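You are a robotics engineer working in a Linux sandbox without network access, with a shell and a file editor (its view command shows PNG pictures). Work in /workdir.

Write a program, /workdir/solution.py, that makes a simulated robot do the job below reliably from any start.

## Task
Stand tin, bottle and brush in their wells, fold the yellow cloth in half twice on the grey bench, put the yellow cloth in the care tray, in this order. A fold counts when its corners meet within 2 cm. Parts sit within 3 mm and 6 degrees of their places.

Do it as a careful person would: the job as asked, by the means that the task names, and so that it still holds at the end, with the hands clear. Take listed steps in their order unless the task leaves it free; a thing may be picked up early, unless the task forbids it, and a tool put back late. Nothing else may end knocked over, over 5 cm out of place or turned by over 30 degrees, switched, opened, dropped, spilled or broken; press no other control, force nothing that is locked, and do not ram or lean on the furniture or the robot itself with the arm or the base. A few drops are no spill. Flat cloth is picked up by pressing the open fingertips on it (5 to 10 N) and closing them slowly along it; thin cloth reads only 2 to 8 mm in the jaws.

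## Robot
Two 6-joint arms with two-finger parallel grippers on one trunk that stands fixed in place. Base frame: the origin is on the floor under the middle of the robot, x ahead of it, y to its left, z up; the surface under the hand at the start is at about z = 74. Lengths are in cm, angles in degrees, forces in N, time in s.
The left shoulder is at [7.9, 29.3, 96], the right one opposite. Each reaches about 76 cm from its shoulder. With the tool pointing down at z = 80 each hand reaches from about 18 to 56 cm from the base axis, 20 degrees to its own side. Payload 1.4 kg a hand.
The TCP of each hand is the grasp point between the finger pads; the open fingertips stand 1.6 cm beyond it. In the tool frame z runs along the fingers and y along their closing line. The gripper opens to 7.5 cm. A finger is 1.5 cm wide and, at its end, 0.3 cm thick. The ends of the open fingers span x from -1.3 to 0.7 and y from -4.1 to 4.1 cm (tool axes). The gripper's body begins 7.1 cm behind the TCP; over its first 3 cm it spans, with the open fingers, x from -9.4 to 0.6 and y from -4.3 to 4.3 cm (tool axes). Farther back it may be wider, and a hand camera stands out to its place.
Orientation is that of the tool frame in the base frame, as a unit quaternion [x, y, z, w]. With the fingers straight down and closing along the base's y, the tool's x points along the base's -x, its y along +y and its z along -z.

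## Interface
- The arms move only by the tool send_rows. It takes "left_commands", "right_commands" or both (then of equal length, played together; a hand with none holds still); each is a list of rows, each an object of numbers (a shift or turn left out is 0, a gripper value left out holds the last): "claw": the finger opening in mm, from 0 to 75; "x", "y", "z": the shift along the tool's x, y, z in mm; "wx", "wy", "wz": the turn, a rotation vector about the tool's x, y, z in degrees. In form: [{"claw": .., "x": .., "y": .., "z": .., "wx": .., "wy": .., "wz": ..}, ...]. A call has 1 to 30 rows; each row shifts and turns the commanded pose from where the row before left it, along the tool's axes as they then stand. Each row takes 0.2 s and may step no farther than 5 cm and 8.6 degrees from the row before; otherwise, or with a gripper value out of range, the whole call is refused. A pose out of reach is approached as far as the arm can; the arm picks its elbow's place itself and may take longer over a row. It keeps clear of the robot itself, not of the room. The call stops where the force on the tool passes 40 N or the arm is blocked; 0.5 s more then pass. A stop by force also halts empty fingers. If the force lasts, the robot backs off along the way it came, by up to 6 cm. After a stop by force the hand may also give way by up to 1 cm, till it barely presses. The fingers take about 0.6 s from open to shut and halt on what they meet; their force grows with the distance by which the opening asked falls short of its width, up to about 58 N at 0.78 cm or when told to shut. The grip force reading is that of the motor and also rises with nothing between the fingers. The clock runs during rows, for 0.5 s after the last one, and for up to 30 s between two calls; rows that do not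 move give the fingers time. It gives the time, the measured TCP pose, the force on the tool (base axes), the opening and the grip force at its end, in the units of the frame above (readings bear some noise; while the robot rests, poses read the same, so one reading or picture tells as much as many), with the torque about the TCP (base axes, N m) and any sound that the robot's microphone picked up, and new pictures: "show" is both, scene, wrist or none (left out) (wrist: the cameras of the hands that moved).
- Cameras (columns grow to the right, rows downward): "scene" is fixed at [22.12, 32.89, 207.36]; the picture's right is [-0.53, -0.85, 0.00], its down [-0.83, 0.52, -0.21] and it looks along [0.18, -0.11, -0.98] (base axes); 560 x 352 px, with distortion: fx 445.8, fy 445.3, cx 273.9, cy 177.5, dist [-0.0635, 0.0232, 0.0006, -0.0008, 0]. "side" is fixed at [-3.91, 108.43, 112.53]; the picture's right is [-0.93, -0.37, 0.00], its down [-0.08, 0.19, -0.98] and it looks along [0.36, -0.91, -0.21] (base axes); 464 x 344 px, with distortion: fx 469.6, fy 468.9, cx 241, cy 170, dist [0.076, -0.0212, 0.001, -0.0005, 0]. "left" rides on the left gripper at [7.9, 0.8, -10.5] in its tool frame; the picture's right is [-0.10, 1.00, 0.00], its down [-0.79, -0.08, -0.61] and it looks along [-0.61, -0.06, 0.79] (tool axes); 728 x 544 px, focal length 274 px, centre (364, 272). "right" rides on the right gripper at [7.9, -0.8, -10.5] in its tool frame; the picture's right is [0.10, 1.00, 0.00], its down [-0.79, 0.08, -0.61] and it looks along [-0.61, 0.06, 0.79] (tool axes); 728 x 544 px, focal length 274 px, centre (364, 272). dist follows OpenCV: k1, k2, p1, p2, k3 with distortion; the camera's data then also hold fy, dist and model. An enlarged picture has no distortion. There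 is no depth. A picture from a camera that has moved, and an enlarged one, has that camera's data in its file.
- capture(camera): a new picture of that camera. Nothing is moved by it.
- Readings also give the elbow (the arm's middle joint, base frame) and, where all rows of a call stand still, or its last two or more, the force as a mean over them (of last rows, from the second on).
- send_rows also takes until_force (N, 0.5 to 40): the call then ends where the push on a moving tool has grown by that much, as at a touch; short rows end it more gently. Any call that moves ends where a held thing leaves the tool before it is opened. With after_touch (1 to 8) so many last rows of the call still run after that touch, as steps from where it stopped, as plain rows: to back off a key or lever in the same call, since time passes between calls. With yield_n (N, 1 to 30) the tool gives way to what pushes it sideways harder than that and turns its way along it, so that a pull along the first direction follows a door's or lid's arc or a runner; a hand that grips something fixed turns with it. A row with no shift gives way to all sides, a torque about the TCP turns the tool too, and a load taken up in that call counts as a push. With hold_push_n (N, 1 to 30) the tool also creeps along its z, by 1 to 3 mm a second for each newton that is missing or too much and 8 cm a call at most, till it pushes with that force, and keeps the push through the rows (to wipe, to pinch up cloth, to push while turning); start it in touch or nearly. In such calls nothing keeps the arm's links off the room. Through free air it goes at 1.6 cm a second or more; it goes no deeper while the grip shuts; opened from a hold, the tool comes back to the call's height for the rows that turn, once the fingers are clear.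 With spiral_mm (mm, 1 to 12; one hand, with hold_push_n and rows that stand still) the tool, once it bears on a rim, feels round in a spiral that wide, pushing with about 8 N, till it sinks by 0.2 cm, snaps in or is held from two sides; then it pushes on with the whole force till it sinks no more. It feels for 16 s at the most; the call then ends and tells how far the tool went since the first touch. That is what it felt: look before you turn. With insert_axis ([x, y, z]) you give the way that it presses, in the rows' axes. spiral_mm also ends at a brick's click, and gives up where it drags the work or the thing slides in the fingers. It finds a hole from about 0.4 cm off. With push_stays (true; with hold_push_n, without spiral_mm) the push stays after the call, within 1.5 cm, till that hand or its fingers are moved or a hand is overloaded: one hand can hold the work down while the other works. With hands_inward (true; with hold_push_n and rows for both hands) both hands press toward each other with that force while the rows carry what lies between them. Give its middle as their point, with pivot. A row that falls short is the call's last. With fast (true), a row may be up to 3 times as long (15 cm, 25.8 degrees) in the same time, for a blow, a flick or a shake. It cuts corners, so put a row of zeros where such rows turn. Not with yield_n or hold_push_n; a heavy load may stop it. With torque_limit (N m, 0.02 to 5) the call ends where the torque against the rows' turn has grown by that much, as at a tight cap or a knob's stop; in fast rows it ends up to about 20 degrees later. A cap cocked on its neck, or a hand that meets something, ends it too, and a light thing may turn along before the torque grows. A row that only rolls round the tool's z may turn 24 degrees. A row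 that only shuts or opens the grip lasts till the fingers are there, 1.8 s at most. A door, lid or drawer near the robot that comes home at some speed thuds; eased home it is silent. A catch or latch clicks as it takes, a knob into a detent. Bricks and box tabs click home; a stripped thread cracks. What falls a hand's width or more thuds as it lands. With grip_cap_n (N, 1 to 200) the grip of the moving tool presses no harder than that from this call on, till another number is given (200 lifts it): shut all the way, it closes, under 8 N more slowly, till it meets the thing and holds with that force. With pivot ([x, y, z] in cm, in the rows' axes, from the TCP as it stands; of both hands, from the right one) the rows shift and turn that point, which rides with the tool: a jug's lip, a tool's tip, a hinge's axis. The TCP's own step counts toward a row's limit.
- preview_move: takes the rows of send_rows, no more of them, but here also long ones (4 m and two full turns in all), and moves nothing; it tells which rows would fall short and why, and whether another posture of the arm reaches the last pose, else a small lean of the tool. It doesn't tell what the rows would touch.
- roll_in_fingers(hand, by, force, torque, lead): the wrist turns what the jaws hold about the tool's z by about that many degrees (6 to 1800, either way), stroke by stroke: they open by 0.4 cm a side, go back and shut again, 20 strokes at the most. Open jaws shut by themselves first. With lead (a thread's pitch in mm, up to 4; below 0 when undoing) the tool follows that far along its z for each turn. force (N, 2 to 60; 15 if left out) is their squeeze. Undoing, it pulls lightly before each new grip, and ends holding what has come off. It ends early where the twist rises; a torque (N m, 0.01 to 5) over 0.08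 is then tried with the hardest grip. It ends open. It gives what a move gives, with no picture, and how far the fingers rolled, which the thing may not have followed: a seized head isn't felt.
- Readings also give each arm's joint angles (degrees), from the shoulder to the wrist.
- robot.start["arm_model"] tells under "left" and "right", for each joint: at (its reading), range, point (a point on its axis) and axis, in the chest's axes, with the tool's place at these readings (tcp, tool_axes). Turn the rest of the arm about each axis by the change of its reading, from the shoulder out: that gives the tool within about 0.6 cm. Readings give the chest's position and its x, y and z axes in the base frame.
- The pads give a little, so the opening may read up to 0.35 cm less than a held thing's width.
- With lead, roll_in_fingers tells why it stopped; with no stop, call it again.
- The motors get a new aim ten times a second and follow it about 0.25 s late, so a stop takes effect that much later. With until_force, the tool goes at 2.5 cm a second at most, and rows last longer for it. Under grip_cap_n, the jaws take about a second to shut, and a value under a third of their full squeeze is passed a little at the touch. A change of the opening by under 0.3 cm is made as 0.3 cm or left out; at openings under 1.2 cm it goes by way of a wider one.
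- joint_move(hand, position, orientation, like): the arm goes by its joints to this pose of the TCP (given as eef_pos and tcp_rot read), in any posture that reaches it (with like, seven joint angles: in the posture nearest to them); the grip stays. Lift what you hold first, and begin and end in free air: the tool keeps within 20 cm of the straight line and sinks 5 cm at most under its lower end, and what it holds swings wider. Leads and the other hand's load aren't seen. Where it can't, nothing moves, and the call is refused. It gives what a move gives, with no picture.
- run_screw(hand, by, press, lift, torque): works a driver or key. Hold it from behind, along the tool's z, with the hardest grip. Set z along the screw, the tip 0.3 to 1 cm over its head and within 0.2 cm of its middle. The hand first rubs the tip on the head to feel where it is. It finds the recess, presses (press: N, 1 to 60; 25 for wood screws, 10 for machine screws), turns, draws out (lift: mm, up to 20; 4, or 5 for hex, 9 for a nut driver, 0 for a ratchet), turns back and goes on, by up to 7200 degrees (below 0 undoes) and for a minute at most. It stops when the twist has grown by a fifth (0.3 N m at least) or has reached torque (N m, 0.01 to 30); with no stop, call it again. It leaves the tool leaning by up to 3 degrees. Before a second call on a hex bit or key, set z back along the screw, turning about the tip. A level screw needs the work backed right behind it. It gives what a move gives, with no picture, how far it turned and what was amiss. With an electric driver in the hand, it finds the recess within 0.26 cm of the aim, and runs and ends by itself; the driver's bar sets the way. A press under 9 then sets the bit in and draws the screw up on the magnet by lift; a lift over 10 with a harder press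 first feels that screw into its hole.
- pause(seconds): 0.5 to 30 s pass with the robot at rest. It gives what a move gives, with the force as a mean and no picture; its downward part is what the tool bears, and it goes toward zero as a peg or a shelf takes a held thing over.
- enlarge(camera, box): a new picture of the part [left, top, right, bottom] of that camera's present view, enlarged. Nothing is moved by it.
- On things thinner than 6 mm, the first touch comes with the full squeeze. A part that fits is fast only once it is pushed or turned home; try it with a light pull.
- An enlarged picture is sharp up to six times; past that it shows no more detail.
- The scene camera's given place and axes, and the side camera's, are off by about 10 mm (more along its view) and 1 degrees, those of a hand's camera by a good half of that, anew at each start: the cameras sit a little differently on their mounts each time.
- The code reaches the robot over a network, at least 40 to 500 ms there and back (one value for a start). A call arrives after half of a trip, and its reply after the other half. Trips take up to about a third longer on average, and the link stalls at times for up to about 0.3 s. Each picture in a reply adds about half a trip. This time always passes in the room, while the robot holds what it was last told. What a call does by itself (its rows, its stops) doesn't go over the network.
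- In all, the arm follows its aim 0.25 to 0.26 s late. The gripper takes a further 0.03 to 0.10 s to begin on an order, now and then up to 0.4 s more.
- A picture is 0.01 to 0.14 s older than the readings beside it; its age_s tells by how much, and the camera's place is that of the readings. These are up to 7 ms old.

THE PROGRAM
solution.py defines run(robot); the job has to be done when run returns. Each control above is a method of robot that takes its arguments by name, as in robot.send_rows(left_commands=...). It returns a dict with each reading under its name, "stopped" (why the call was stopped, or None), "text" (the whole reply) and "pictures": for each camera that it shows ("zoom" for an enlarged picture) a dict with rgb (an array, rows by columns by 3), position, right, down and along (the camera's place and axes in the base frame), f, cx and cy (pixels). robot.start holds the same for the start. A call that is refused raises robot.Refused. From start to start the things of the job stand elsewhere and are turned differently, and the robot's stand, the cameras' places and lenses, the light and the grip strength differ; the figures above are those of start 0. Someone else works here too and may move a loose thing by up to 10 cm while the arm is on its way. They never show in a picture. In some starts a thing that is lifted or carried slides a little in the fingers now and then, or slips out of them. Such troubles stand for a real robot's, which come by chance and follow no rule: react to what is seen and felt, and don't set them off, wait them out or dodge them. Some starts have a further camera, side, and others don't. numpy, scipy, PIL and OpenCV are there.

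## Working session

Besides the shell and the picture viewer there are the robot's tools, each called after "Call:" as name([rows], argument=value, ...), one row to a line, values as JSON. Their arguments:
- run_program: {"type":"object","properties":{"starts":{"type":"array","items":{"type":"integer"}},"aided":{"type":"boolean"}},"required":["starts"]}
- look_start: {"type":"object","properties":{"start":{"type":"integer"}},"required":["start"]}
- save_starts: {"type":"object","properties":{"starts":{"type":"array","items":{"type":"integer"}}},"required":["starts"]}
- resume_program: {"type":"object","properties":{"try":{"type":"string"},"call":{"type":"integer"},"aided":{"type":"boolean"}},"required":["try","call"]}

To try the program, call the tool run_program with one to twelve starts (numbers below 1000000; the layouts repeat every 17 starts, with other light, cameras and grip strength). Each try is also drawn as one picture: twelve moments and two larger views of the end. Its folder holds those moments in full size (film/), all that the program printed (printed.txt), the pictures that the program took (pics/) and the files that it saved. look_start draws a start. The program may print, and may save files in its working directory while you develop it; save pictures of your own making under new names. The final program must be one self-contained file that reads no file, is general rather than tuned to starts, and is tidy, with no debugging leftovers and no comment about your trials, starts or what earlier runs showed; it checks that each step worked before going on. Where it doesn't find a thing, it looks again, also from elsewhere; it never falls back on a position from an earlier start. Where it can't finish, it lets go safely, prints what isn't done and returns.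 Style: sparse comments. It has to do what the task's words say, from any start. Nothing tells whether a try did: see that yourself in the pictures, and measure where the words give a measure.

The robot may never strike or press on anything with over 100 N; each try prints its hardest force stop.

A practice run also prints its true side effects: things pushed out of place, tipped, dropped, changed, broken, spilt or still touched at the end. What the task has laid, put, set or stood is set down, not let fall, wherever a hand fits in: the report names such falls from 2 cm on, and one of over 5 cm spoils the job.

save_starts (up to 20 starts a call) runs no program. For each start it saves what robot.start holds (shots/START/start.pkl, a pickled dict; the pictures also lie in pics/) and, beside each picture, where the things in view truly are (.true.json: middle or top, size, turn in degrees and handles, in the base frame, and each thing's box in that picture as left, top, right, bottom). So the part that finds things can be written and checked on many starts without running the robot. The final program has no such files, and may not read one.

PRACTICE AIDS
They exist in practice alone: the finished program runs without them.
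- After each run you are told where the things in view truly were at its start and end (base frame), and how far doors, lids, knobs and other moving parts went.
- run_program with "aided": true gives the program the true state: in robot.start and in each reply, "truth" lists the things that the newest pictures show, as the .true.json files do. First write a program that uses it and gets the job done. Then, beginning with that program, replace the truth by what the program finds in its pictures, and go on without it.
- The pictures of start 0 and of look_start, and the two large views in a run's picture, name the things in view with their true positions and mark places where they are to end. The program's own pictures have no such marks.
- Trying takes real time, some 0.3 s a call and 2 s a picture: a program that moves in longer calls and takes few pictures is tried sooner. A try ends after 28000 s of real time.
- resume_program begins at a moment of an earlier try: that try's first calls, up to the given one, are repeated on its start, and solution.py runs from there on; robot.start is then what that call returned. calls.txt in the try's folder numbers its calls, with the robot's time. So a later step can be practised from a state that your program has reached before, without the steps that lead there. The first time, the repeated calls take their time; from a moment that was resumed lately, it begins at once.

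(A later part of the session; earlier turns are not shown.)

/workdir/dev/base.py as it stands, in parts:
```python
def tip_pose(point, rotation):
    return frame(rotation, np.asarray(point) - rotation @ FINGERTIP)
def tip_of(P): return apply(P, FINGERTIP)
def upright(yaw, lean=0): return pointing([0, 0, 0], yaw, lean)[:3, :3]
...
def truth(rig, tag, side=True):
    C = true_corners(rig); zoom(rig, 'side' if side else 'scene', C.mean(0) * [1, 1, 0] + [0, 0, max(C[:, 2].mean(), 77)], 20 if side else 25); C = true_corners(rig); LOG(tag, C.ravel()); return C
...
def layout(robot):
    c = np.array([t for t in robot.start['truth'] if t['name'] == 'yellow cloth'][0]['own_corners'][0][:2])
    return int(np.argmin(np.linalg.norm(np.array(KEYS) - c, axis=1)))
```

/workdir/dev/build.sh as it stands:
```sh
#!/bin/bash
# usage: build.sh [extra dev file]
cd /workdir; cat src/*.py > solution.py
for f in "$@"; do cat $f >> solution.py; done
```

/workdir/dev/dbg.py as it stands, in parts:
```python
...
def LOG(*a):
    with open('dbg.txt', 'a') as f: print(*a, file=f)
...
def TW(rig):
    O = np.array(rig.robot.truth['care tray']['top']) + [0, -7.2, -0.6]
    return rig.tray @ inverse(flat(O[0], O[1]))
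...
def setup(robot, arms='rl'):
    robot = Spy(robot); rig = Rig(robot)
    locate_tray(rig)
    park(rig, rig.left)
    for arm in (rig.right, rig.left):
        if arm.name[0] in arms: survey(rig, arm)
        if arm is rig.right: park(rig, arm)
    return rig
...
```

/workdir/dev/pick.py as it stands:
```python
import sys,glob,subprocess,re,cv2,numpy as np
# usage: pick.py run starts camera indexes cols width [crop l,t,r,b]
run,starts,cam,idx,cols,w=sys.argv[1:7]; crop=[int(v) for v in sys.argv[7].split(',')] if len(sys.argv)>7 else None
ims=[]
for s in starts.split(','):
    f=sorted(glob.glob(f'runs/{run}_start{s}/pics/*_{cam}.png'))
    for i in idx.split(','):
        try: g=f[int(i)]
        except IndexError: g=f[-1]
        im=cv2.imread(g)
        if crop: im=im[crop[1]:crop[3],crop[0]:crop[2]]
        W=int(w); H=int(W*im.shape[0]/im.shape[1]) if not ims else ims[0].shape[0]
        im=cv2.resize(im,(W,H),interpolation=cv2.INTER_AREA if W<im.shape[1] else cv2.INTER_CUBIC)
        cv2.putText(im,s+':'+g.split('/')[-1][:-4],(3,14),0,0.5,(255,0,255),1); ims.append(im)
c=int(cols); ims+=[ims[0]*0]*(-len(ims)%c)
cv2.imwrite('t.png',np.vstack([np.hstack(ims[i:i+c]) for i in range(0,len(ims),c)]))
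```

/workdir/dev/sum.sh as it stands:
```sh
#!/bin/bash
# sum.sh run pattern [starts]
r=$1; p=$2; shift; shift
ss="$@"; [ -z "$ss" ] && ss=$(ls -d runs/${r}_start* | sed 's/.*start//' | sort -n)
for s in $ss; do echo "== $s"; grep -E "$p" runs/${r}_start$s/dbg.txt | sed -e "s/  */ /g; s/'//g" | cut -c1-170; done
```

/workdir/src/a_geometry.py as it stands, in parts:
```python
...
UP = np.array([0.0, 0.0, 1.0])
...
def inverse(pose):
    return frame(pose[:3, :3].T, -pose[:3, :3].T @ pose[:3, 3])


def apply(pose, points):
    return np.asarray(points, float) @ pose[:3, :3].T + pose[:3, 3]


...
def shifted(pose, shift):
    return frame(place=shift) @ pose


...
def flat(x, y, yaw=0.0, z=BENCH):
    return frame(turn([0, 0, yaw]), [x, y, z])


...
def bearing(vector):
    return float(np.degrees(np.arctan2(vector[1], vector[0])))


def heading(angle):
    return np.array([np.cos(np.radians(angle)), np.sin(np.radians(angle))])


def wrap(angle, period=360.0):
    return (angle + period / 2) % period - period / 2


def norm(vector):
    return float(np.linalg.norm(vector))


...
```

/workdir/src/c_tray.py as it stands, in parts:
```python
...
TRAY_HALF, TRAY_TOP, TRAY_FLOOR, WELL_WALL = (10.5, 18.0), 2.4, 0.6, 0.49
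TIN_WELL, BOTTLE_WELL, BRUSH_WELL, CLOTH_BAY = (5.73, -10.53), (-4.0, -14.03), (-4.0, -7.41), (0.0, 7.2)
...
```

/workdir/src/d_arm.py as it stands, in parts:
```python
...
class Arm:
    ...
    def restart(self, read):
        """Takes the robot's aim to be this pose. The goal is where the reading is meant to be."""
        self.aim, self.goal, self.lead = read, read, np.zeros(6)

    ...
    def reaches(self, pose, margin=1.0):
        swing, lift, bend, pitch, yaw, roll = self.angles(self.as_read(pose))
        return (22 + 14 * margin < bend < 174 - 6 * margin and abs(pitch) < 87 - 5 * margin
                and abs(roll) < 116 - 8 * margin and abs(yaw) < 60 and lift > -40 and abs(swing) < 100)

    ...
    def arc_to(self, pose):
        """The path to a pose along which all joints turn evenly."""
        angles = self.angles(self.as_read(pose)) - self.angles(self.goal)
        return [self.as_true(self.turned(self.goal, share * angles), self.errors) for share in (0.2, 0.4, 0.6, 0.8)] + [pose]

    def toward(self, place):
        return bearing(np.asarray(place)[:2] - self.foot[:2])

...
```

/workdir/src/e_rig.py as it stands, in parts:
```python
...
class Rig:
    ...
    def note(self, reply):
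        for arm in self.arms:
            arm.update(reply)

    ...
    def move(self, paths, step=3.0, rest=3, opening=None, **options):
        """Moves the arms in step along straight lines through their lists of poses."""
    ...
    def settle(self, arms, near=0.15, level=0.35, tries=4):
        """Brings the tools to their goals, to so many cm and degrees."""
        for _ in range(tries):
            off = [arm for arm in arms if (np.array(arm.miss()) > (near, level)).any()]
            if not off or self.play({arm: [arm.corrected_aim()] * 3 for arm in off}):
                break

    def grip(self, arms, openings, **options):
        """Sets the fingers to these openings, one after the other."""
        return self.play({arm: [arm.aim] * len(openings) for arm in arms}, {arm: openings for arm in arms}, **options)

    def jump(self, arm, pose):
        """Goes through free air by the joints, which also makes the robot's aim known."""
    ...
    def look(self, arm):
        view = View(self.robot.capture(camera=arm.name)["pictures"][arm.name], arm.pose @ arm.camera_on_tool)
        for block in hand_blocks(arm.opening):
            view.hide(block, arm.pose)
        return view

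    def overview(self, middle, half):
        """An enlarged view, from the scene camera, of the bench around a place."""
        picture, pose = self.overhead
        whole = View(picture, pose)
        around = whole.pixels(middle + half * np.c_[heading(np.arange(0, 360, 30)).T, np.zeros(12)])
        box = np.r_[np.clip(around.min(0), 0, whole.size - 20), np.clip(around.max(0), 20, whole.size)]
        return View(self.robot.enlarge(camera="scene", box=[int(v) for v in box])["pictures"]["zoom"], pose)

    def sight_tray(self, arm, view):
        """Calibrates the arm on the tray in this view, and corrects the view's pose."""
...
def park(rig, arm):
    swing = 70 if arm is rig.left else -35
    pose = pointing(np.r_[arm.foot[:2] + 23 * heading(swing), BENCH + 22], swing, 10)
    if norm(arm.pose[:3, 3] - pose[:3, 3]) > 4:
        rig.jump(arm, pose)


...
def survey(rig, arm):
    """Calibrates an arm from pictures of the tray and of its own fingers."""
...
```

View /workdir/t.png

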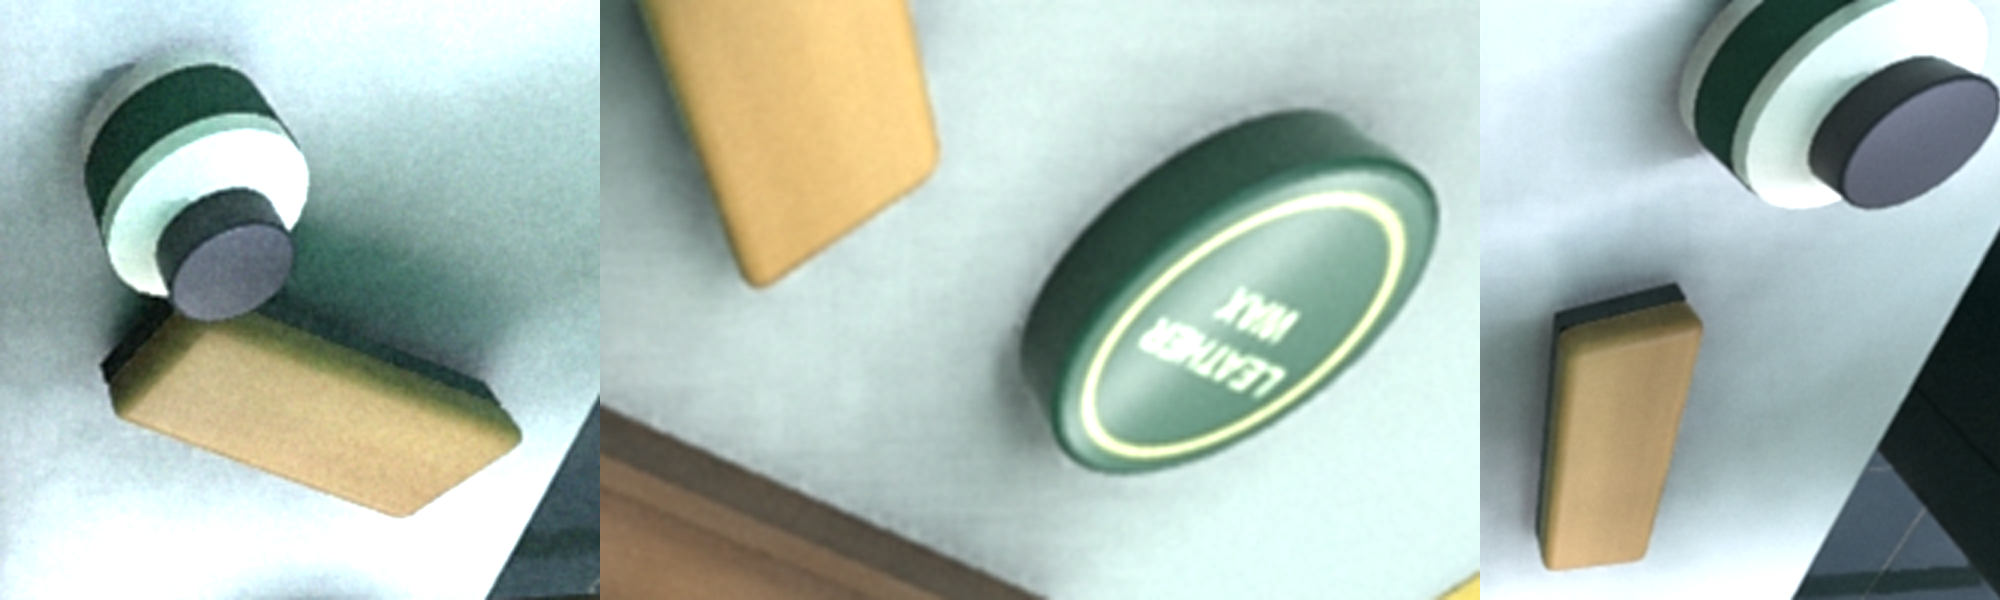

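```bash
cd /workdir; cat > dev/p1.py <<'E'
SHOTS = []
def shot(rig, arm, tag):
    view = rig.look(arm); T = TW(rig)
    SHOTS.append(dict(n=rig.robot.n, tag=tag, cam=view.pose, tool=arm.pose, read=arm.read, opening=arm.opening, tray=rig.tray, TW=T, truth={k: v for k, v in rig.robot.truth.items()}))
    _pk.dump(SHOTS, open('shots.pkl', 'wb')); return view
NAMES = dict(tin='green wax tin', bottle='leather cream bottle', brush='wooden polishing brush')
HEIGHT = dict(tin=2.4, bottle=6.8, brush=2.8); GRIP = dict(tin=1.2, bottle=2.9, brush=1.5); WIDTH = dict(tin=5.6, bottle=3.2, brush=3.2)
WELL = dict(tin=TIN_WELL, bottle=BOTTLE_WELL, brush=BRUSH_WELL); RIM = dict(tin=1.33, bottle=1.5, brush=1.3)
def true_part(rig, name):
    t = rig.robot.truth[NAMES[name]]; c = apply(TW(rig), t['centre'])
    return flat(c[0], c[1], t['yaw'] + 90 + bearing(TW(rig)[:3, 0]), c[2] - HEIGHT[name] / 2), t.get('tilt')
def do_part(rig, name, V):
    R = rig.right; part, _ = true_part(rig, name); well = rig.tray @ flat(*WELL[name], 0, TRAY_FLOOR)
    yaw1 = bearing(well[:3, 0]) if name == 'brush' else R.toward(well[:3, 3])
    yaw0 = R.toward(part[:3, 3])
    if name == 'brush': yaw0 = yaw0 + wrap(bearing(part[:3, 0]) - yaw0, 180)
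    for lean in range(0, 41, 5):
        if all(R.reaches(tip_pose(well[:3, 3] + (GRIP[name] + h) * UP, upright(yaw1, lean))) for h in (-0.5, 8)): break
    P0 = tip_pose(part[:3, 3] + GRIP[name] * UP, upright(yaw0, lean)); P1 = tip_pose(well[:3, 3] + GRIP[name] * UP, upright(yaw1, lean))
    LOG('PART', name, 'lean', lean, 'yaw %.0f %.0f' % (yaw0, yaw1), R.reaches(P0), R.reaches(shifted(P0, 14 * UP)))
    rig.jump(R, shifted(P0, 14 * UP)); v = shot(rig, R, name + ' high'); rig.sight_tray(R, v)
    W = min(WIDTH[name] + 2.4, 7.5)
    for h, tag in ((HEIGHT[name] - GRIP[name] + 2, 'near'), (0, 'around')):
        part, _ = true_part(rig, name); P0 = tip_pose(part[:3, 3] + GRIP[name] * UP, upright(yaw0, lean))
        rig.move({R: [shifted(P0, h * UP)]}, step=1.5, opening=W); rig.settle([R]); v = shot(rig, R, name + ' ' + tag)
    rig.grip([R], [0] * 7, grip_cap_n=V['grip']); shot(rig, R, name + ' gripped'); LOG('GRIPPED', name, R.opening, rig.robot.last['right_gripper_force'])
    rig.move({R: [shifted(P0, 7 * UP)]}, step=1.5); shot(rig, R, name + ' lifted')
    held = inverse(R.pose) @ true_part(rig, name)[0]; LOG('HELD', name, held[:3, 3], (inverse(P0) @ part)[:3, 3], true_part(rig, name)[1])
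    rig.move({R: R.arc_to(shifted(P1, 7 * UP))}); v = shot(rig, R, name + ' over'); rig.sight_tray(R, v)
    hover = RIM[name] - TRAY_FLOOR + 0.5; P = shifted(P1, hover * UP)
    for k in range(4):
        rig.move({R: [P]}, step=1.0); rig.settle([R], 0.08); v = shot(rig, R, name + ' hover')
        part, tilt = true_part(rig, name); off = part[:3, 3] - well[:3, 3] - hover * UP - V['off']
        LOG('HOVER', name, off, 'yaw %.1f' % wrap(bearing(part[:3, 0]), 180), tilt, 'miss', tip_of(R.pose) - tip_of(P))
        if norm(off[:2]) < 0.12: break
        P = shifted(R.pose, -off); P = tip_pose(tip_of(P), P1[:3, :3])
    t0 = rig.robot.truth['care tray']['top']
    rig.move({R: [shifted(P, -(hover + 0.3) * UP)]}, step=0.4); shot(rig, R, name + ' down')
    part, tilt = true_part(rig, name); LOG('DOWN', name, part[:3, 3] - well[:3, 3], tilt, R.force)
    if part[2, 3] - well[2, 3] > 0.25:
        r = rig.robot.send_rows(right_commands=[{}] * 5, hold_push_n=8, spiral_mm=V['spiral'], insert_axis=(R.aim[:3, :3].T @ -UP).round(3).tolist())
        rig.note(r); R.restart(R.read); LOG(r['text'][:400]); shot(rig, R, name + ' spiral')
        part, tilt = true_part(rig, name); LOG('SPIRAL', name, part[:3, 3] - well[:3, 3], tilt, R.force)
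    rig.grip([R], [WIDTH[name] + 1.2] * 3); rig.move({R: [shifted(R.pose, 8 * UP)]}, step=1.5); shot(rig, R, name + ' after')
    part, tilt = true_part(rig, name); LOG('END', name, part[:3, 3] - well[:3, 3], 'yaw %.1f' % wrap(bearing(part[:3, 0]), 180), tilt, 'tray', np.array(rig.robot.truth['care tray']['top']) - t0)
@guarded
def run(robot):
    k = layout(robot); rig = setup(robot, '')
    R = rig.right; survey(rig, R); park(rig, R)
    ov = rig.overview(rig.tray[:3, 3] + [-15, 0, 0], 30); SHOTS.append(dict(n=rig.robot.n, tag='overview', cam=ov.pose, tray=rig.tray, TW=TW(rig), truth=dict(rig.robot.truth)))
    V = dict(grip=(20, 40)[k % 2], spiral=5, off=np.r_[(0, 0.2, 0.35)[k % 3] * heading(k * 77), 0]); LOG('V', V)
    for name in NAMES: do_part(rig, name, V)
E
dev/build.sh dev/dbg.py dev/base.py dev/p1.py; python3 -c "import solution"
```

```text
(no output)
```

Call:
run_program(starts=[0,1,2,9,13,16], aided=true)

```text
start 0: the program ran to its end; ended at 45 s after 43 calls; force stops 0; side effects: ck wax is still touched; picture: runs/022_start0/film.png
truly, at the start (base frame, cm): green wax tin middle [28.4, 0.7, 75.2], turned -108.0 degrees; wooden polishing brush middle [29.3, -17.4, 75.4], turned 47.0 degrees; leather cream bottle middle [30.2, -25.4, 77.4], turned -87.0 degrees; yellow cloth middle [41.6, 27.6, 74.1], its own corners [[28.5, 45.5, 74.1], [23.9, 15.6, 74.1], [53.9, 10.4, 74.1], [58.4, 40.3, 74.1]], 100% lying open; grey bench top [63.8, 0.3, 74.0], turned -90.0 degrees; care tray top [47.5, -7.0, 74.6], turned -90.0 degrees; wooden care tray middle [47.5, -14.2, 75.2], turned -90.0 degrees
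truly, at the end (base frame, cm): green wax tin middle [28.7, 0.5, 75.2], turned -108.0 degrees; wooden polishing brush middle [29.3, -17.4, 75.4], turned 47.0 degrees; leather cream bottle middle [30.2, -25.4, 77.4], turned -87.0 degrees; yellow cloth middle [41.6, 27.6, 74.1], its own corners [[28.5, 45.5, 74.1], [23.9, 15.6, 74.1], [53.9, 10.4, 74.1], [58.4, 40.3, 74.1]], 100% lying open; grey bench top [63.8, 0.3, 74.0], turned -90.0 degrees; care tray top [47.5, -7.0, 74.6], turned -90.0 degrees; wooden care tray middle [47.5, -14.2, 75.2], turned -90.0 degrees; glue brush middle [4.2, 80.6, 76.3], turned -170.0 degrees; white charger middle [17.7, 91.8, 86.6], turned -90.0 degrees

start 1: the program ran to its end; ended at 46 s after 42 calls; force stops 0; side effects: ck wax is still touched; picture: runs/022_start1/film.png
truly, at the start (base frame, cm): green wax tin middle [38.7, -9.0, 75.2], turned -86.0 degrees; wooden polishing brush middle [40.3, -30.0, 75.4], turned 2.0 degrees; leather cream bottle middle [38.3, -39.3, 77.4], turned -66.0 degrees; yellow cloth middle [53.2, 15.3, 74.1], its own corners [[37.3, 30.7, 74.1], [37.8, 0.5, 74.1], [68.2, 0.4, 74.1], [67.6, 30.7, 74.1]], 100% lying open; grey bench top [73.7, -9.7, 74.0], turned -90.0 degrees; care tray top [57.5, -17.0, 74.6], turned -90.0 degrees; wooden care tray middle [57.5, -24.2, 75.2], turned -90.0 degrees
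truly, at the end (base frame, cm): green wax tin middle [38.7, -9.0, 75.2], turned -86.0 degrees; wooden polishing brush middle [40.3, -30.0, 75.4], turned 2.0 degrees; leather cream bottle middle [38.3, -39.3, 77.4], turned -66.0 degrees; yellow cloth middle [53.2, 15.3, 74.1], its own corners [[37.3, 30.7, 74.1], [37.8, 0.5, 74.1], [68.2, 0.4, 74.1], [67.6, 30.7, 74.1]], 100% lying open; grey bench top [73.7, -9.7, 74.0], turned -90.0 degrees; care tray top [57.5, -17.0, 74.6], turned -90.0 degrees; wooden care tray middle [57.5, -24.2, 75.2], turned -90.0 degrees; glue brush middle [14.2, 70.6, 76.3], turned -170.0 degrees; white charger middle [27.7, 81.8, 86.6], turned -90.0 degrees; glue-caked board middle [-8.3, 79.6, 77.0], turned -179.0 degrees; rolled leather strap middle [55.0, 20.3, 48.1], turned -90.0 degrees

start 2: the program ran to its end; ended at 51 s after 40 calls; force stops 0; side effects: ck wax is still touched; picture: runs/022_start2/film.png
truly, at the start (base frame, cm): green wax tin middle [35.9, -5.9, 75.2], turned -87.0 degrees; wooden polishing brush middle [34.9, -18.1, 75.4], turned 150.0 degrees; leather cream bottle middle [33.8, -34.1, 77.4], turned -108.0 degrees; yellow cloth middle [53.1, 21.5, 74.1], its own corners [[38.0, 37.8, 74.1], [36.9, 7.5, 74.1], [67.3, 5.8, 74.1], [68.4, 36.1, 74.1]], 100% lying open; grey bench top [68.7, -4.7, 74.0], turned -90.0 degrees; care tray top [52.5, -12.0, 74.6], turned -90.0 degrees; wooden care tray middle [52.5, -19.2, 75.2], turned -90.0 degrees
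truly, at the end (base frame, cm): green wax tin middle [35.9, -5.9, 75.2], turned -87.0 degrees; wooden polishing brush middle [34.9, -18.1, 75.4], turned 150.0 degrees; leather cream bottle middle [33.8, -34.1, 77.4], turned -108.0 degrees; yellow cloth middle [53.1, 21.5, 74.1], its own corners [[38.0, 37.8, 74.1], [36.9, 7.5, 74.1], [67.3, 5.8, 74.1], [68.4, 36.1, 74.1]], 100% lying open; grey bench top [68.7, -4.7, 74.0], turned -90.0 degrees; care tray top [52.5, -12.0, 74.6], turned -90.0 degrees; wooden care tray middle [52.5, -19.2, 75.2], turned -90.0 degrees; glue brush middle [9.2, 75.6, 76.3], turned -170.0 degrees; brown mailer front wall middle [48.5, -4.7, 47.1], turned to 0.0 degrees (shut 90.0, open 0.0); brown mailer right front ear middle [48.6, -15.6, 47.1], turned to -0.0 degrees (shut 90.0, open 0.0); white charger middle [22.7, 86.8, 86.6], turned -90.0 degrees; red key case middle [50.0, -34.7, 47.8], turned -90.0 degrees
truly, parts that move: brown mailer right front ear turns from 90 (shut) to 0 (open) degrees: -0 at the start, -0 to -0 on the way, -0 at the end; brown mailer front wall turns from 90 (shut) to 0 (open) degrees: 0 at the start, 0 to 0 on the way, 0 at the end

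start 9: the program ran to its end; ended at 50 s after 39 calls; force stops 0; side effects: ck wax is still touched; picture: runs/022_start9/film.png
truly, at the start (base frame, cm): green wax tin middle [27.8, -16.7, 75.2], turned -108.0 degrees; wooden polishing brush middle [30.3, -30.4, 75.4], turned 147.0 degrees; leather cream bottle middle [28.3, -40.7, 77.4], turned -88.0 degrees; yellow cloth middle [46.8, 11.5, 74.1], its own corners [[34.3, 29.8, 74.1], [28.7, 0.1, 74.1], [58.5, -6.1, 74.1], [64.0, 23.6, 74.1]], 100% lying open; grey bench top [63.7, -14.7, 74.0], turned -90.0 degrees; care tray top [47.5, -22.0, 74.6], turned -90.0 degrees; wooden care tray middle [47.5, -29.2, 75.2], turned -90.0 degrees
truly, at the end (base frame, cm): green wax tin middle [27.9, -16.8, 75.2], turned -108.0 degrees; wooden polishing brush middle [30.3, -30.4, 75.4], turned 147.0 degrees; leather cream bottle middle [28.3, -40.7, 77.4], turned -88.0 degrees; yellow cloth middle [46.8, 11.5, 74.1], its own corners [[34.3, 29.8, 74.1], [28.7, 0.1, 74.1], [58.5, -6.1, 74.1], [64.0, 23.6, 74.1]], 100% lying open; grey bench top [63.7, -14.7, 74.0], turned -90.0 degrees; care tray top [47.5, -22.0, 74.6], turned -90.0 degrees; wooden care tray middle [47.5, -29.2, 75.2], turned -90.0 degrees; glue brush middle [4.2, 65.6, 76.3], turned -170.0 degrees; crusted glue pot middle [-18.1, 74.6, 81.3], turned 180.0 degrees; glue-caked board middle [-18.3, 74.6, 77.0], turned -179.0 degrees; thread spool middle [15.4, 93.3, 79.6], turned 180.0 degrees

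start 13: the program ran to its end; ended at 48 s after 38 calls; force stops 0; side effects: ck wax is still touched; picture: runs/022_start13/film.png
truly, at the start (base frame, cm): green wax tin middle [22.8, -9.5, 75.2], turned -77.0 degrees; wooden polishing brush middle [25.7, -21.7, 75.4], turned -22.0 degrees; leather cream bottle middle [27.9, -33.0, 77.4], turned -72.0 degrees; yellow cloth middle [41.5, 23.7, 74.1], its own corners [[33.1, 44.2, 74.1], [21.5, 16.2, 74.1], [49.3, 4.1, 74.1], [60.9, 31.9, 74.1]], 100% lying open; grey bench top [58.7, -4.7, 74.0], turned -90.0 degrees; care tray top [42.5, -12.0, 74.6], turned -90.0 degrees; wooden care tray middle [42.5, -19.2, 75.2], turned -90.0 degrees
truly, at the end (base frame, cm): green wax tin middle [27.7, -6.5, 75.2], turned -80.0 degrees; wooden polishing brush middle [25.7, -21.7, 75.4], turned -22.0 degrees; leather cream bottle middle [27.9, -33.0, 77.4], turned -72.0 degrees; yellow cloth middle [41.5, 23.7, 74.1], its own corners [[33.1, 44.2, 74.1], [21.5, 16.2, 74.1], [49.3, 4.1, 74.1], [60.9, 31.9, 74.1]], 100% lying open; grey bench top [58.7, -4.7, 74.0], turned -90.0 degrees; care tray top [42.5, -12.0, 74.6], turned -90.0 degrees; wooden care tray middle [42.5, -19.2, 75.2], turned -90.0 degrees; rolled leather strap middle [40.0, 25.3, 48.1], turned -90.0 degrees

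start 16: the program ran to its end; ended at 55 s after 41 calls; force stops 0; side effects: ck wax is still touched; picture: runs/022_start16/film.png
truly, at the start (base frame, cm): green wax tin middle [40.1, -14.1, 75.2], turned -82.0 degrees; wooden polishing brush middle [39.8, -29.2, 75.4], turned -110.0 degrees; leather cream bottle middle [41.8, -39.3, 77.4], turned -67.0 degrees; yellow cloth middle [57.4, 11.6, 74.1], its own corners [[41.8, 27.4, 74.1], [41.7, -2.9, 74.1], [72.0, -3.6, 74.1], [72.2, 26.6, 74.1]], 100% lying open; grey bench top [73.7, -14.7, 74.0], turned -90.0 degrees; care tray top [57.5, -22.0, 74.6], turned -90.0 degrees; wooden care tray middle [57.5, -29.2, 75.2], turned -90.0 degrees
truly, at the end (base frame, cm): green wax tin middle [40.1, -14.1, 75.2], turned -82.0 degrees; wooden polishing brush middle [39.8, -29.2, 75.4], turned -110.0 degrees; leather cream bottle middle [41.8, -39.3, 77.4], turned -67.0 degrees; yellow cloth middle [57.4, 11.6, 74.1], its own corners [[41.8, 27.4, 74.1], [41.7, -2.9, 74.1], [72.0, -3.6, 74.1], [72.2, 26.6, 74.1]], 100% lying open; grey bench top [73.7, -14.7, 74.0], turned -90.0 degrees; care tray top [57.5, -22.0, 74.6], turned -90.0 degrees; wooden care tray middle [57.5, -29.2, 75.2], turned -90.0 degrees; rolled leather strap middle [55.0, 15.3, 48.1], turned -90.0 degrees
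```

```bash
cd /workdir; tail -12 runs/022_start1/dbg.txt | cut -c1-220
```

```text
UNFINISHED crash Traceback (most recent call last):
  File "solution.py", line 806, in run
    try: f(robot)
         ~^^^^^^^
  File "solution.py", line 968, in run
    for name in NAMES: do_part(rig, name, V)
                       ~~~~~~~^^^^^^^^^^^^^^
  File "solution.py", line 942, in do_part
    rig.grip([R], [0] * 7, grip_cap_n=V['grip']); shot(rig, R, name + ' gripped'); LOG('GRIPPED', name, R.opening, rig.robot.last['right_gripper_force'])
                                                                                                                   ~~~~~~~~~~~~~~^^^^^^^^^^^^^^^^^^^^^^^
KeyError: 'right_gripper_force'
```

```bash
cd /workdir; sed -i "s/, R.opening, rig.robot.last\['right_gripper_force'\])/, R.opening)/" dev/p1.py; dev/build.sh dev/dbg.py dev/base.py dev/p1.py; python3 -c "import solution"
```

```text
(no output)
```

Call:
run_program(starts=[0,1,2,9,13,16], aided=true)

```text
start 0: the program ran to its end; ended at 153 s after 135 calls; force stops 0; side effects: none; picture: runs/023_start0/film.png
truly, at the start (base frame, cm): green wax tin middle [28.4, 0.7, 75.2], turned -108.0 degrees; wooden polishing brush middle [29.3, -17.4, 75.4], turned 47.0 degrees; leather cream bottle middle [30.2, -25.4, 77.4], turned -87.0 degrees; yellow cloth middle [41.6, 27.6, 74.1], its own corners [[28.5, 45.5, 74.1], [23.9, 15.6, 74.1], [53.9, 10.4, 74.1], [58.4, 40.3, 74.1]], 100% lying open; grey bench top [63.8, 0.3, 74.0], turned -90.0 degrees; care tray top [47.5, -7.0, 74.6], turned -90.0 degrees; wooden care tray middle [47.5, -14.2, 75.2], turned -90.0 degrees
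truly, at the end (base frame, cm): green wax tin middle [53.3, -24.7, 75.8], turned -156.0 degrees; wooden polishing brush middle [43.3, -21.6, 76.0], turned 90.0 degrees; leather cream bottle middle [43.5, -28.2, 78.0], turned -97.0 degrees; yellow cloth middle [41.6, 27.6, 74.1], its own corners [[28.5, 45.5, 74.1], [23.9, 15.6, 74.1], [53.9, 10.4, 74.1], [58.4, 40.3, 74.1]], 100% lying open; grey bench top [63.8, 0.3, 74.0], turned -90.0 degrees; care tray top [47.5, -7.0, 74.6], turned -90.0 degrees; wooden care tray middle [47.5, -14.2, 75.2], turned -90.0 degrees

start 1: the program ran to its end; ended at 227 s after 175 calls; force stops 0; side effects: none; picture: runs/023_start1/film.png
truly, at the start (base frame, cm): green wax tin middle [38.7, -9.0, 75.2], turned -86.0 degrees; wooden polishing brush middle [40.3, -30.0, 75.4], turned 2.0 degrees; leather cream bottle middle [38.3, -39.3, 77.4], turned -66.0 degrees; yellow cloth middle [53.2, 15.3, 74.1], its own corners [[37.3, 30.7, 74.1], [37.8, 0.5, 74.1], [68.2, 0.4, 74.1], [67.6, 30.7, 74.1]], 100% lying open; grey bench top [73.7, -9.7, 74.0], turned -90.0 degrees; care tray top [57.5, -17.0, 74.6], turned -90.0 degrees; wooden care tray middle [57.5, -24.2, 75.2], turned -90.0 degrees
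truly, at the end (base frame, cm): green wax tin middle [36.1, -22.0, 75.2], turned -72.0 degrees; wooden polishing brush middle [36.6, -29.9, 75.4], turned 0.0 degrees; leather cream bottle middle [38.1, -44.4, 77.4], turned -72.0 degrees; yellow cloth middle [53.2, 15.3, 74.1], its own corners [[37.3, 30.7, 74.1], [37.8, 0.5, 74.1], [68.2, 0.4, 74.1], [67.6, 30.7, 74.1]], 100% lying open; grey bench top [73.7, -9.7, 74.0], turned -90.0 degrees; care tray top [38.3, -16.1, 76.8], turned -107.0 degrees; glue brush middle [14.2, 70.6, 76.3], turned -170.0 degrees; wooden care tray middle [36.1, -23.0, 77.8], turned -107.0 degrees; white charger middle [27.7, 81.8, 86.6], turned -90.0 degrees; glue-caked board middle [-8.3, 79.6, 77.0], turned -179.0 degrees

start 2: the program ran to its end; ended at 196 s after 134 calls; force stops 0; side effects: none; picture: runs/023_start2/film.png
truly, at the start (base frame, cm): green wax tin middle [35.9, -5.9, 75.2], turned -87.0 degrees; wooden polishing brush middle [34.9, -18.1, 75.4], turned 150.0 degrees; leather cream bottle middle [33.8, -34.1, 77.4], turned -108.0 degrees; yellow cloth middle [53.1, 21.5, 74.1], its own corners [[38.0, 37.8, 74.1], [36.9, 7.5, 74.1], [67.3, 5.8, 74.1], [68.4, 36.1, 74.1]], 100% lying open; grey bench top [68.7, -4.7, 74.0], turned -90.0 degrees; care tray top [52.5, -12.0, 74.6], turned -90.0 degrees; wooden care tray middle [52.5, -19.2, 75.2], turned -90.0 degrees
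truly, at the end (base frame, cm): green wax tin middle [58.2, -29.6, 75.8], turned -124.0 degrees; wooden polishing brush middle [48.3, -26.5, 76.0], turned 90.0 degrees; leather cream bottle middle [48.5, -33.1, 78.0], turned -105.0 degrees; yellow cloth middle [53.1, 21.5, 74.1], its own corners [[38.0, 37.8, 74.1], [36.9, 7.5, 74.1], [67.3, 5.8, 74.1], [68.4, 36.1, 74.1]], 100% lying open; grey bench top [68.7, -4.7, 74.0], turned -90.0 degrees; care tray top [52.5, -12.0, 74.6], turned -90.0 degrees; wooden care tray middle [52.5, -19.2, 75.2], turned -90.0 degrees; glue brush middle [9.2, 75.6, 76.3], turned -170.0 degrees; white charger middle [22.7, 86.8, 86.6], turned -90.0 degrees; red key case middle [50.0, -34.7, 47.8], turned -90.0 degrees; brown mailer right front ear middle [48.6, -15.6, 47.1], turned to -0.0 degrees (shut 90.0, open 0.0); brown mailer front wall middle [48.5, -4.7, 47.1], turned to 0.0 degrees (shut 90.0, open 0.0)
truly, parts that move: brown mailer right front ear turns from 90 (shut) to 0 (open) degrees: -0 at the start, -0 to -0 on the way, -0 at the end; brown mailer front wall turns from 90 (shut) to 0 (open) degrees: 0 at the start, 0 to 0 on the way, 0 at the end

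start 9: the program ran to its end; ended at 156 s after 109 calls; force stops 0; side effects: none; picture: runs/023_start9/film.png
truly, at the start (base frame, cm): green wax tin middle [27.8, -16.7, 75.2], turned -108.0 degrees; wooden polishing brush middle [30.3, -30.4, 75.4], turned 147.0 degrees; leather cream bottle middle [28.3, -40.7, 77.4], turned -88.0 degrees; yellow cloth middle [46.8, 11.5, 74.1], its own corners [[34.3, 29.8, 74.1], [28.7, 0.1, 74.1], [58.5, -6.1, 74.1], [64.0, 23.6, 74.1]], 100% lying open; grey bench top [63.7, -14.7, 74.0], turned -90.0 degrees; care tray top [47.5, -22.0, 74.6], turned -90.0 degrees; wooden care tray middle [47.5, -29.2, 75.2], turned -90.0 degrees
truly, at the end (base frame, cm): green wax tin middle [53.2, -40.0, 75.8], turned -134.0 degrees; wooden polishing brush middle [43.3, -36.8, 76.0], turned 90.0 degrees; leather cream bottle middle [43.4, -43.4, 78.0], turned -78.0 degrees; yellow cloth middle [46.8, 11.5, 74.1], its own corners [[34.3, 29.8, 74.1], [28.7, 0.1, 74.1], [58.5, -6.1, 74.1], [64.0, 23.6, 74.1]], 100% lying open; grey bench top [63.7, -14.7, 74.0], turned -90.0 degrees; care tray top [47.5, -22.2, 74.6], turned -90.0 degrees; wooden care tray middle [47.5, -29.4, 75.2], turned -90.0 degrees; glue brush middle [4.2, 65.6, 76.3], turned -170.0 degrees; crusted glue pot middle [-18.1, 74.6, 81.3], turned 180.0 degrees; glue-caked board middle [-18.3, 74.6, 77.0], turned -179.0 degrees; thread spool middle [15.4, 93.3, 79.6], turned 180.0 degrees

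start 13: the program ran to its end; ended at 198 s after 146 calls; force stops 0; side effects: none; picture: runs/023_start13/film.png
truly, at the start (base frame, cm): green wax tin middle [22.8, -9.5, 75.2], turned -77.0 degrees; wooden polishing brush middle [25.7, -21.7, 75.4], turned -22.0 degrees; leather cream bottle middle [27.9, -33.0, 77.4], turned -72.0 degrees; yellow cloth middle [41.5, 23.7, 74.1], its own corners [[33.1, 44.2, 74.1], [21.5, 16.2, 74.1], [49.3, 4.1, 74.1], [60.9, 31.9, 74.1]], 100% lying open; grey bench top [58.7, -4.7, 74.0], turned -90.0 degrees; care tray top [42.5, -12.0, 74.6], turned -90.0 degrees; wooden care tray middle [42.5, -19.2, 75.2], turned -90.0 degrees
truly, at the end (base frame, cm): green wax tin middle [48.2, -29.8, 75.8], turned -128.0 degrees; wooden polishing brush middle [38.4, -26.8, 76.0], turned -90.0 degrees; leather cream bottle middle [38.4, -33.3, 78.0], turned -70.0 degrees; yellow cloth middle [41.5, 23.7, 74.1], its own corners [[33.1, 44.2, 74.1], [21.5, 16.2, 74.1], [49.3, 4.1, 74.1], [60.9, 31.9, 74.1]], 100% lying open; grey bench top [58.7, -4.7, 74.0], turned -90.0 degrees; care tray top [42.5, -12.0, 74.6], turned -90.0 degrees; wooden care tray middle [42.5, -19.2, 75.2], turned -90.0 degrees

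start 16: the program ran to its end; ended at 229 s after 161 calls; force stops 0; side effects: none; picture: runs/023_start16/film.png
truly, at the start (base frame, cm): green wax tin middle [40.1, -14.1, 75.2], turned -82.0 degrees; wooden polishing brush middle [39.8, -29.2, 75.4], turned -110.0 degrees; leather cream bottle middle [41.8, -39.3, 77.4], turned -67.0 degrees; yellow cloth middle [57.4, 11.6, 74.1], its own corners [[41.8, 27.4, 74.1], [41.7, -2.9, 74.1], [72.0, -3.6, 74.1], [72.2, 26.6, 74.1]], 100% lying open; grey bench top [73.7, -14.7, 74.0], turned -90.0 degrees; care tray top [57.5, -22.0, 74.6], turned -90.0 degrees; wooden care tray middle [57.5, -29.2, 75.2], turned -90.0 degrees
truly, at the end (base frame, cm): green wax tin middle [63.2, -39.7, 75.8], turned -116.0 degrees; wooden polishing brush middle [53.3, -36.5, 76.0], turned -90.0 degrees; leather cream bottle middle [53.4, -43.2, 78.0], turned -70.0 degrees; yellow cloth middle [57.4, 11.6, 74.1], its own corners [[41.8, 27.4, 74.1], [41.7, -2.9, 74.1], [72.0, -3.6, 74.1], [72.2, 26.6, 74.1]], 100% lying open; grey bench top [73.7, -14.7, 74.0], turned -90.0 degrees; care tray top [57.5, -22.0, 74.6], turned -90.0 degrees; wooden care tray middle [57.5, -29.2, 75.2], turned -90.0 degrees
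```

```bash
cd /workdir; dev/sum.sh 023 '^(V|PART|GRIPPED|HELD|DOWN|SPIRAL|END|UNF)'
```

```text
== 0
V {grip: 20, spiral: 5, off: array([0., 0., 0.])}
PART tin lean 10 yaw 57 10 True True
GRIPPED tin 5.45
HELD tin [ 0.34 -0.25 2.77] [0.31 0. 2.78] 1
DOWN tin [0.07 0.03 0. ] 0 [0.7 1.3 3.1]
END tin [0.07 0.03 0. ] yaw -66.0 0 tray [0. 0. 0.]
PART bottle lean 0 yaw 17 7 True True
GRIPPED bottle 3.1
HELD bottle [0.13 0. 4.56] [0.1 0. 4.5] 0
DOWN bottle [0. 0.03 0. ] 0 [-0.5 0.5 3.5]
END bottle [0. 0.03 0. ] yaw -7.0 0 tray [0. 0. 0.]
PART brush lean 0 yaw -43 -0 True True
GRIPPED brush 3.14
HELD brush [0.01 0.09 3.07] [ 0.1 -0. 3.1] 0
DOWN brush [-0.2 0.01 0. ] 0 [-0.2 0.1 3.7]
END brush [-0.2 0.01 0. ] yaw -0.0 0 tray [0. 0. 0.]
== 1
V {grip: 40, spiral: 5, off: array([0.04, 0.19, 0. ])}
PART tin lean 30 yaw 32 -5 True True
GRIPPED tin 0.0
HELD tin [ 4.94 -2.51 8.3 ] [0.7 0. 2.64] 0
DOWN tin [-23.4 12.29 -0.6 ] 0 [ 4.7 -1.3 3.6]
END tin [-3.13 0.34 -0.6 ] yaw 17.8 0 tray [-23.8 12.3 7.8]
PART bottle lean 10 yaw -22 -11 False False
GRIPPED bottle 0.0
HELD bottle [-16.95 0.27 15.11] [0.6 0. 4.46] 0
DOWN bottle [ 3.78 -7.08 -0.6 ] 0 [ 1.1 0.1 -0.3]
END bottle [ 3.78 -7.08 -0.6 ] yaw 17.8 0 tray [0. 0. 0.]
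PART brush lean 10 yaw -90 -0 True False
GRIPPED brush 0.0
HELD brush [-7.41 3.26 16.51] [0.36 0. 3.08] 0
DOWN brush [ 2.3 0.8 -0.6] 0 [-2.5 1.8 -1.6]
END brush [ 2.3 0.8 -0.6] yaw 89.8 0 tray [0. 0. 0.]
== 2
V {grip: 20, spiral: 5, off: array([-0.31, 0.15, 0. ])}
PART tin lean 15 yaw 40 0 True True
GRIPPED tin 5.44
HELD tin [ 0.66 -0.02 2.85] [ 0.41 -0. 2.76] 1
DOWN tin [-0.33 0.23 0.6 ] 4 [ 2.4 -0.4 7.3]
SPIRAL tin [-0.03 0.13 0. ] 0 [-0.8 0.5 2.6]
END tin [-0.03 0.13 0. ] yaw -33.4 0 tray [0. 0. 0.]
PART bottle lean 0 yaw -10 -5 True True
GRIPPED bottle 3.08
HELD bottle [0.33 0.12 4.6 ] [0.1 0. 4.5] 0
DOWN bottle [-0. 0.13 0. ] 0 [-0.3 -0.3 4.4]
END bottle [-0. 0.13 0. ] yaw -14.4 0 tray [0. 0. 0.]
PART brush lean 0 yaw 61 1 True True
GRIPPED brush 3.14
HELD brush [-0.06 -0.03 3.05] [0.1 0. 3.1] 0
DOWN brush [-0.2 0.11 0. ] 0 [-1. 0.6 3. ]
END brush [-0.2 0.11 0. ] yaw 0.6 0 tray [0. 0. 0.]
== 9
V {grip: 40, spiral: 5, off: array([ 0., -0., 0.])}
PART tin lean 10 yaw 21 -14 True True
GRIPPED tin 5.43
HELD tin [ 0.14 -0.11 2.64] [0.31 0. 2.78] 0
DOWN tin [ 0.07 -0.07 0. ] 0 [ 2.4 -0.3 9.1]
END tin [-0.03 -0.07 0. ] yaw -42.8 0 tray [ 0. -0.2 0. ]
PART bottle lean 0 yaw -29 -22 True True
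GRIPPED bottle 3.06
HELD bottle [-0. 0.08 4.34] [ 0.1 -0. 4.5] 0
DOWN bottle [-0.1 0.03 0. ] 0 [-1.1 0.5 6.1]
END bottle [-0.1 0.03 0. ] yaw 13.2 0 tray [0. 0. 0.]
PART brush lean 0 yaw 58 1 True True
GRIPPED brush 3.12
HELD brush [0.14 0. 3.06] [0.1 0. 3.1] 0
DOWN brush [-0.2 0.01 0. ] 0 [-1.6 0.9 4.3]
END brush [-0.2 0.01 0. ] yaw 1.2 0 tray [0. 0. 0.]
== 13
V {grip: 40, spiral: 5, off: array([ 0.04, -0.2 , 0. ])}
PART tin lean 0 yaw 52 1 True True
GRIPPED tin 5.45
HELD tin [-0.12 -0.09 2.85] [0.1 0. 2.8] 0
DOWN tin [-0.03 -0.07 0. ] 0 [-0.4 0.6 4.3]
END tin [-0.03 -0.07 0. ] yaw -37.5 0 tray [0. 0. 0.]
PART bottle lean 0 yaw -7 -5 True True
GRIPPED bottle 3.07
HELD bottle [ 0.25 -0.11 4.51] [0.1 0. 4.5] 0
DOWN bottle [-0.1 -0.07 0. ] 0 [-0.3 0.8 4.4]
END bottle [-0.1 -0.07 0. ] yaw 20.5 0 tray [0. 0. 0.]
PART brush lean 0 yaw 69 1 True True
GRIPPED brush 3.11
HELD brush [ 0.07 -0.1 3.03] [0.1 0. 3.1] 0
DOWN brush [-0.1 -0.19 0. ] 1 [ 0.4 -0.6 4.4]
END brush [-0.1 -0.19 0. ] yaw 0.5 0 tray [0. 0. 0.]
== 16
V {grip: 20, spiral: 5, off: array([-0.18, 0.09, 0. ])}
PART tin lean 30 yaw 25 -9 True True
GRIPPED tin 5.47
HELD tin [0.86 0.08 2.63] [0.7 0. 2.64] 1
DOWN tin [-0.13 0.03 0.1 ] 2 [-2.2 0. 1.8]
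END tin [-0.03 0.03 0. ] yaw -25.4 0 tray [0. 0. 0.]
PART bottle lean 10 yaw -14 -15 True True
GRIPPED bottle 3.09
HELD bottle [0.57 0.08 4.5 ] [ 0.6 -0. 4.46] 0
DOWN bottle [-0.1 0.03 0. ] 0 [-0.1 -0.5 3.8]
END bottle [-0.1 0.03 0. ] yaw 20.6 0 tray [0. 0. 0.]
PART brush lean 10 yaw -19 1 True True
GRIPPED brush 3.16
HELD brush [0.19 0. 2.91] [ 0.36 -0. 3.08] 0
DOWN brush [-0.2 0.11 0. ] 0 [-0.3 -0.6 3.4]
END brush [-0.2 0.11 0. ] yaw 0.6 0 tray [0. 0. 0.]
```

```bash
cd /workdir; grep -n -A28 '^PART tin' runs/023_start1/dbg.txt | cut -c1-210; python3 dev/pick.py 023 1 right 7,8,9,10,11,12,13,14 4 480
```

```text
34:PART tin lean 30 yaw 32 -5 True True
35-  #27 joint_move t=28.4 real=1.5 {'hand': 'right'} r p=[37.23, -10.09, 90.11] F=[-3.1, -1.6, -0.1] T=[-0.01, 0.03, -0.05] w=7.50 g=0 
36-  #28 send_rows t=29.5 real=1.5 {'right_commands': 2} r p=[37.38, -9.98, 90.19] F=[-3.0, -2.4, -0.7] T=[-0.01, 0.04, -0.04] w=7.50 g=0 
37-  #29 capture t=29.5 real=1.3 {'camera': 'right'} 
38-sighting right 6 hits 133 share 0.96 predicted miss [ 0.   -0.31  0.18 -0.13 -0.01  0.03]
39-  #30 send_rows t=32.8 real=3.7 {'right_commands': 11} r p=[37.95, -9.44, 79.37] F=[0.2, -0.7, 1.0] T=[0.0, 0.1, 0.01] w=7.50 g=0 
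40-  #31 send_rows t=34.2 real=1.6 {'right_commands': 3} r p=[38.24, -9.49, 79.42] F=[-0.1, -0.1, 1.5] T=[-0.02, 0.09, -0.02] w=7.50 g=0 
41-  #32 send_rows t=35.4 real=2.0 {'right_commands': 3} r p=[38.28, -9.56, 79.45] F=[1.9, 0.3, -0.4] T=[0.03, 0.05, -0.01] w=7.50 g=0 
42-  #33 capture t=35.4 real=1.7 {'camera': 'right'} 
43-  #34 send_rows t=38.5 real=4.4 {'right_commands': 11} r p=[39.98, -18.4, 77.43] F=[-0.3, 1.5, 6.7] T=[-0.16, -0.11, -0.03] w=7.49 g=0 
44-  #35 send_rows t=39.8 real=1.8 {'right_commands': 3} r p=[39.97, -18.55, 77.33] F=[-3.2, 2.2, 13.7] T=[-0.43, -0.3, -0.16] w=7.47 g=0 
45-  #36 send_rows t=41.0 real=2.8 {'right_commands': 3} r p=[40.0, -18.59, 77.32] F=[-1.6, 2.8, 11.5] T=[-0.31, -0.24, 0.02] w=7.47 g=0 
46-  #37 send_rows t=42.3 real=1.9 {'right_commands': 3} r p=[40.04, -18.62, 77.34] F=[-0.8, 3.7, 11.2] T=[-0.33, -0.2, 0.1] w=7.47 g=0 
47-  #38 send_rows t=43.5 real=2.0 {'right_commands': 3} r p=[40.06, -18.64, 77.35] F=[-1.5, 3.4, 10.7] T=[-0.27, -0.24, 0.06] w=7.47 g=0 
48-  #39 capture t=43.5 real=1.6 {'camera': 'right'} 
49-  #40 send_rows t=47.6 real=6.0 {'right_commands': 7, 'grip_cap_n': 40} r p=[40.94, -20.0, 77.36] F=[1.3, -0.2, 8.2] T=[-0.05, -0.07, 0.02] w=0.00 g=25 
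50-  #41 capture t=47.6 real=1.7 {'camera': 'right'} 
51-GRIPPED tin 0.0
52-  #42 send_rows t=50.1 real=3.3 {'right_commands': 8} r p=[38.44, -20.08, 83.22] F=[0.6, -1.0, -2.2] T=[-0.05, -0.03, -0.03] w=0.00 g=25 
53-  #43 capture t=50.1 real=1.3 {'camera': 'right'} 
54-HELD tin [ 4.94 -2.51  8.3 ] [0.7  0.   2.64] 0
55-  #44 send_rows t=54.1 real=4.6 {'right_commands': 15} r p=[62.67, -34.6, 83.83] F=[-6.6, 1.0, 0.1] T=[0.01, 0.0, 0.05] w=0.00 g=25 
56-  #45 capture t=54.1 real=1.8 {'camera': 'right'} 
57-sighting right 7 hits 159 share 0.98 predicted miss [-0.03  0.1   0.04  0.03  0.02 -0.05]
58-  #46 send_rows t=57.0 real=4.4 {'right_commands': 9} r p=[62.69, -34.67, 78.01] F=[-3.4, 0.4, 1.2] T=[0.01, 0.04, 0.03] w=0.00 g=24 
59-  #47 send_rows t=58.2 real=1.6 {'right_commands': 3} r p=[62.77, -34.61, 78.01] F=[-3.0, -0.1, 2.0] T=[0.0, 0.03, 0.01] w=0.00 g=25 
60-  #48 send_rows t=59.5 real=1.5 {'right_commands': 3} r p=[62.72, -34.59, 77.9] F=[-6.2, 1.0, 0.5] T=[-0.02, -0.04, -0.03] w=0.00 g=25 
61-  #49 send_rows t=60.7 real=2.6 {'right_commands': 3} r p=[62.75, -34.54, 77.9] F=[-3.9, -0.2, 1.0] T=[-0.02, 0.05, 0.01] w=0.00 g=25 
62-  #50 send_rows t=62.0 real=1.4 {'right_commands': 3} r p=[62.74, -34.54, 77.94] F=[1.5, -0.5, 0.1] T=[0.02, 0.03, 0.0] w=0.00 g=24 
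```

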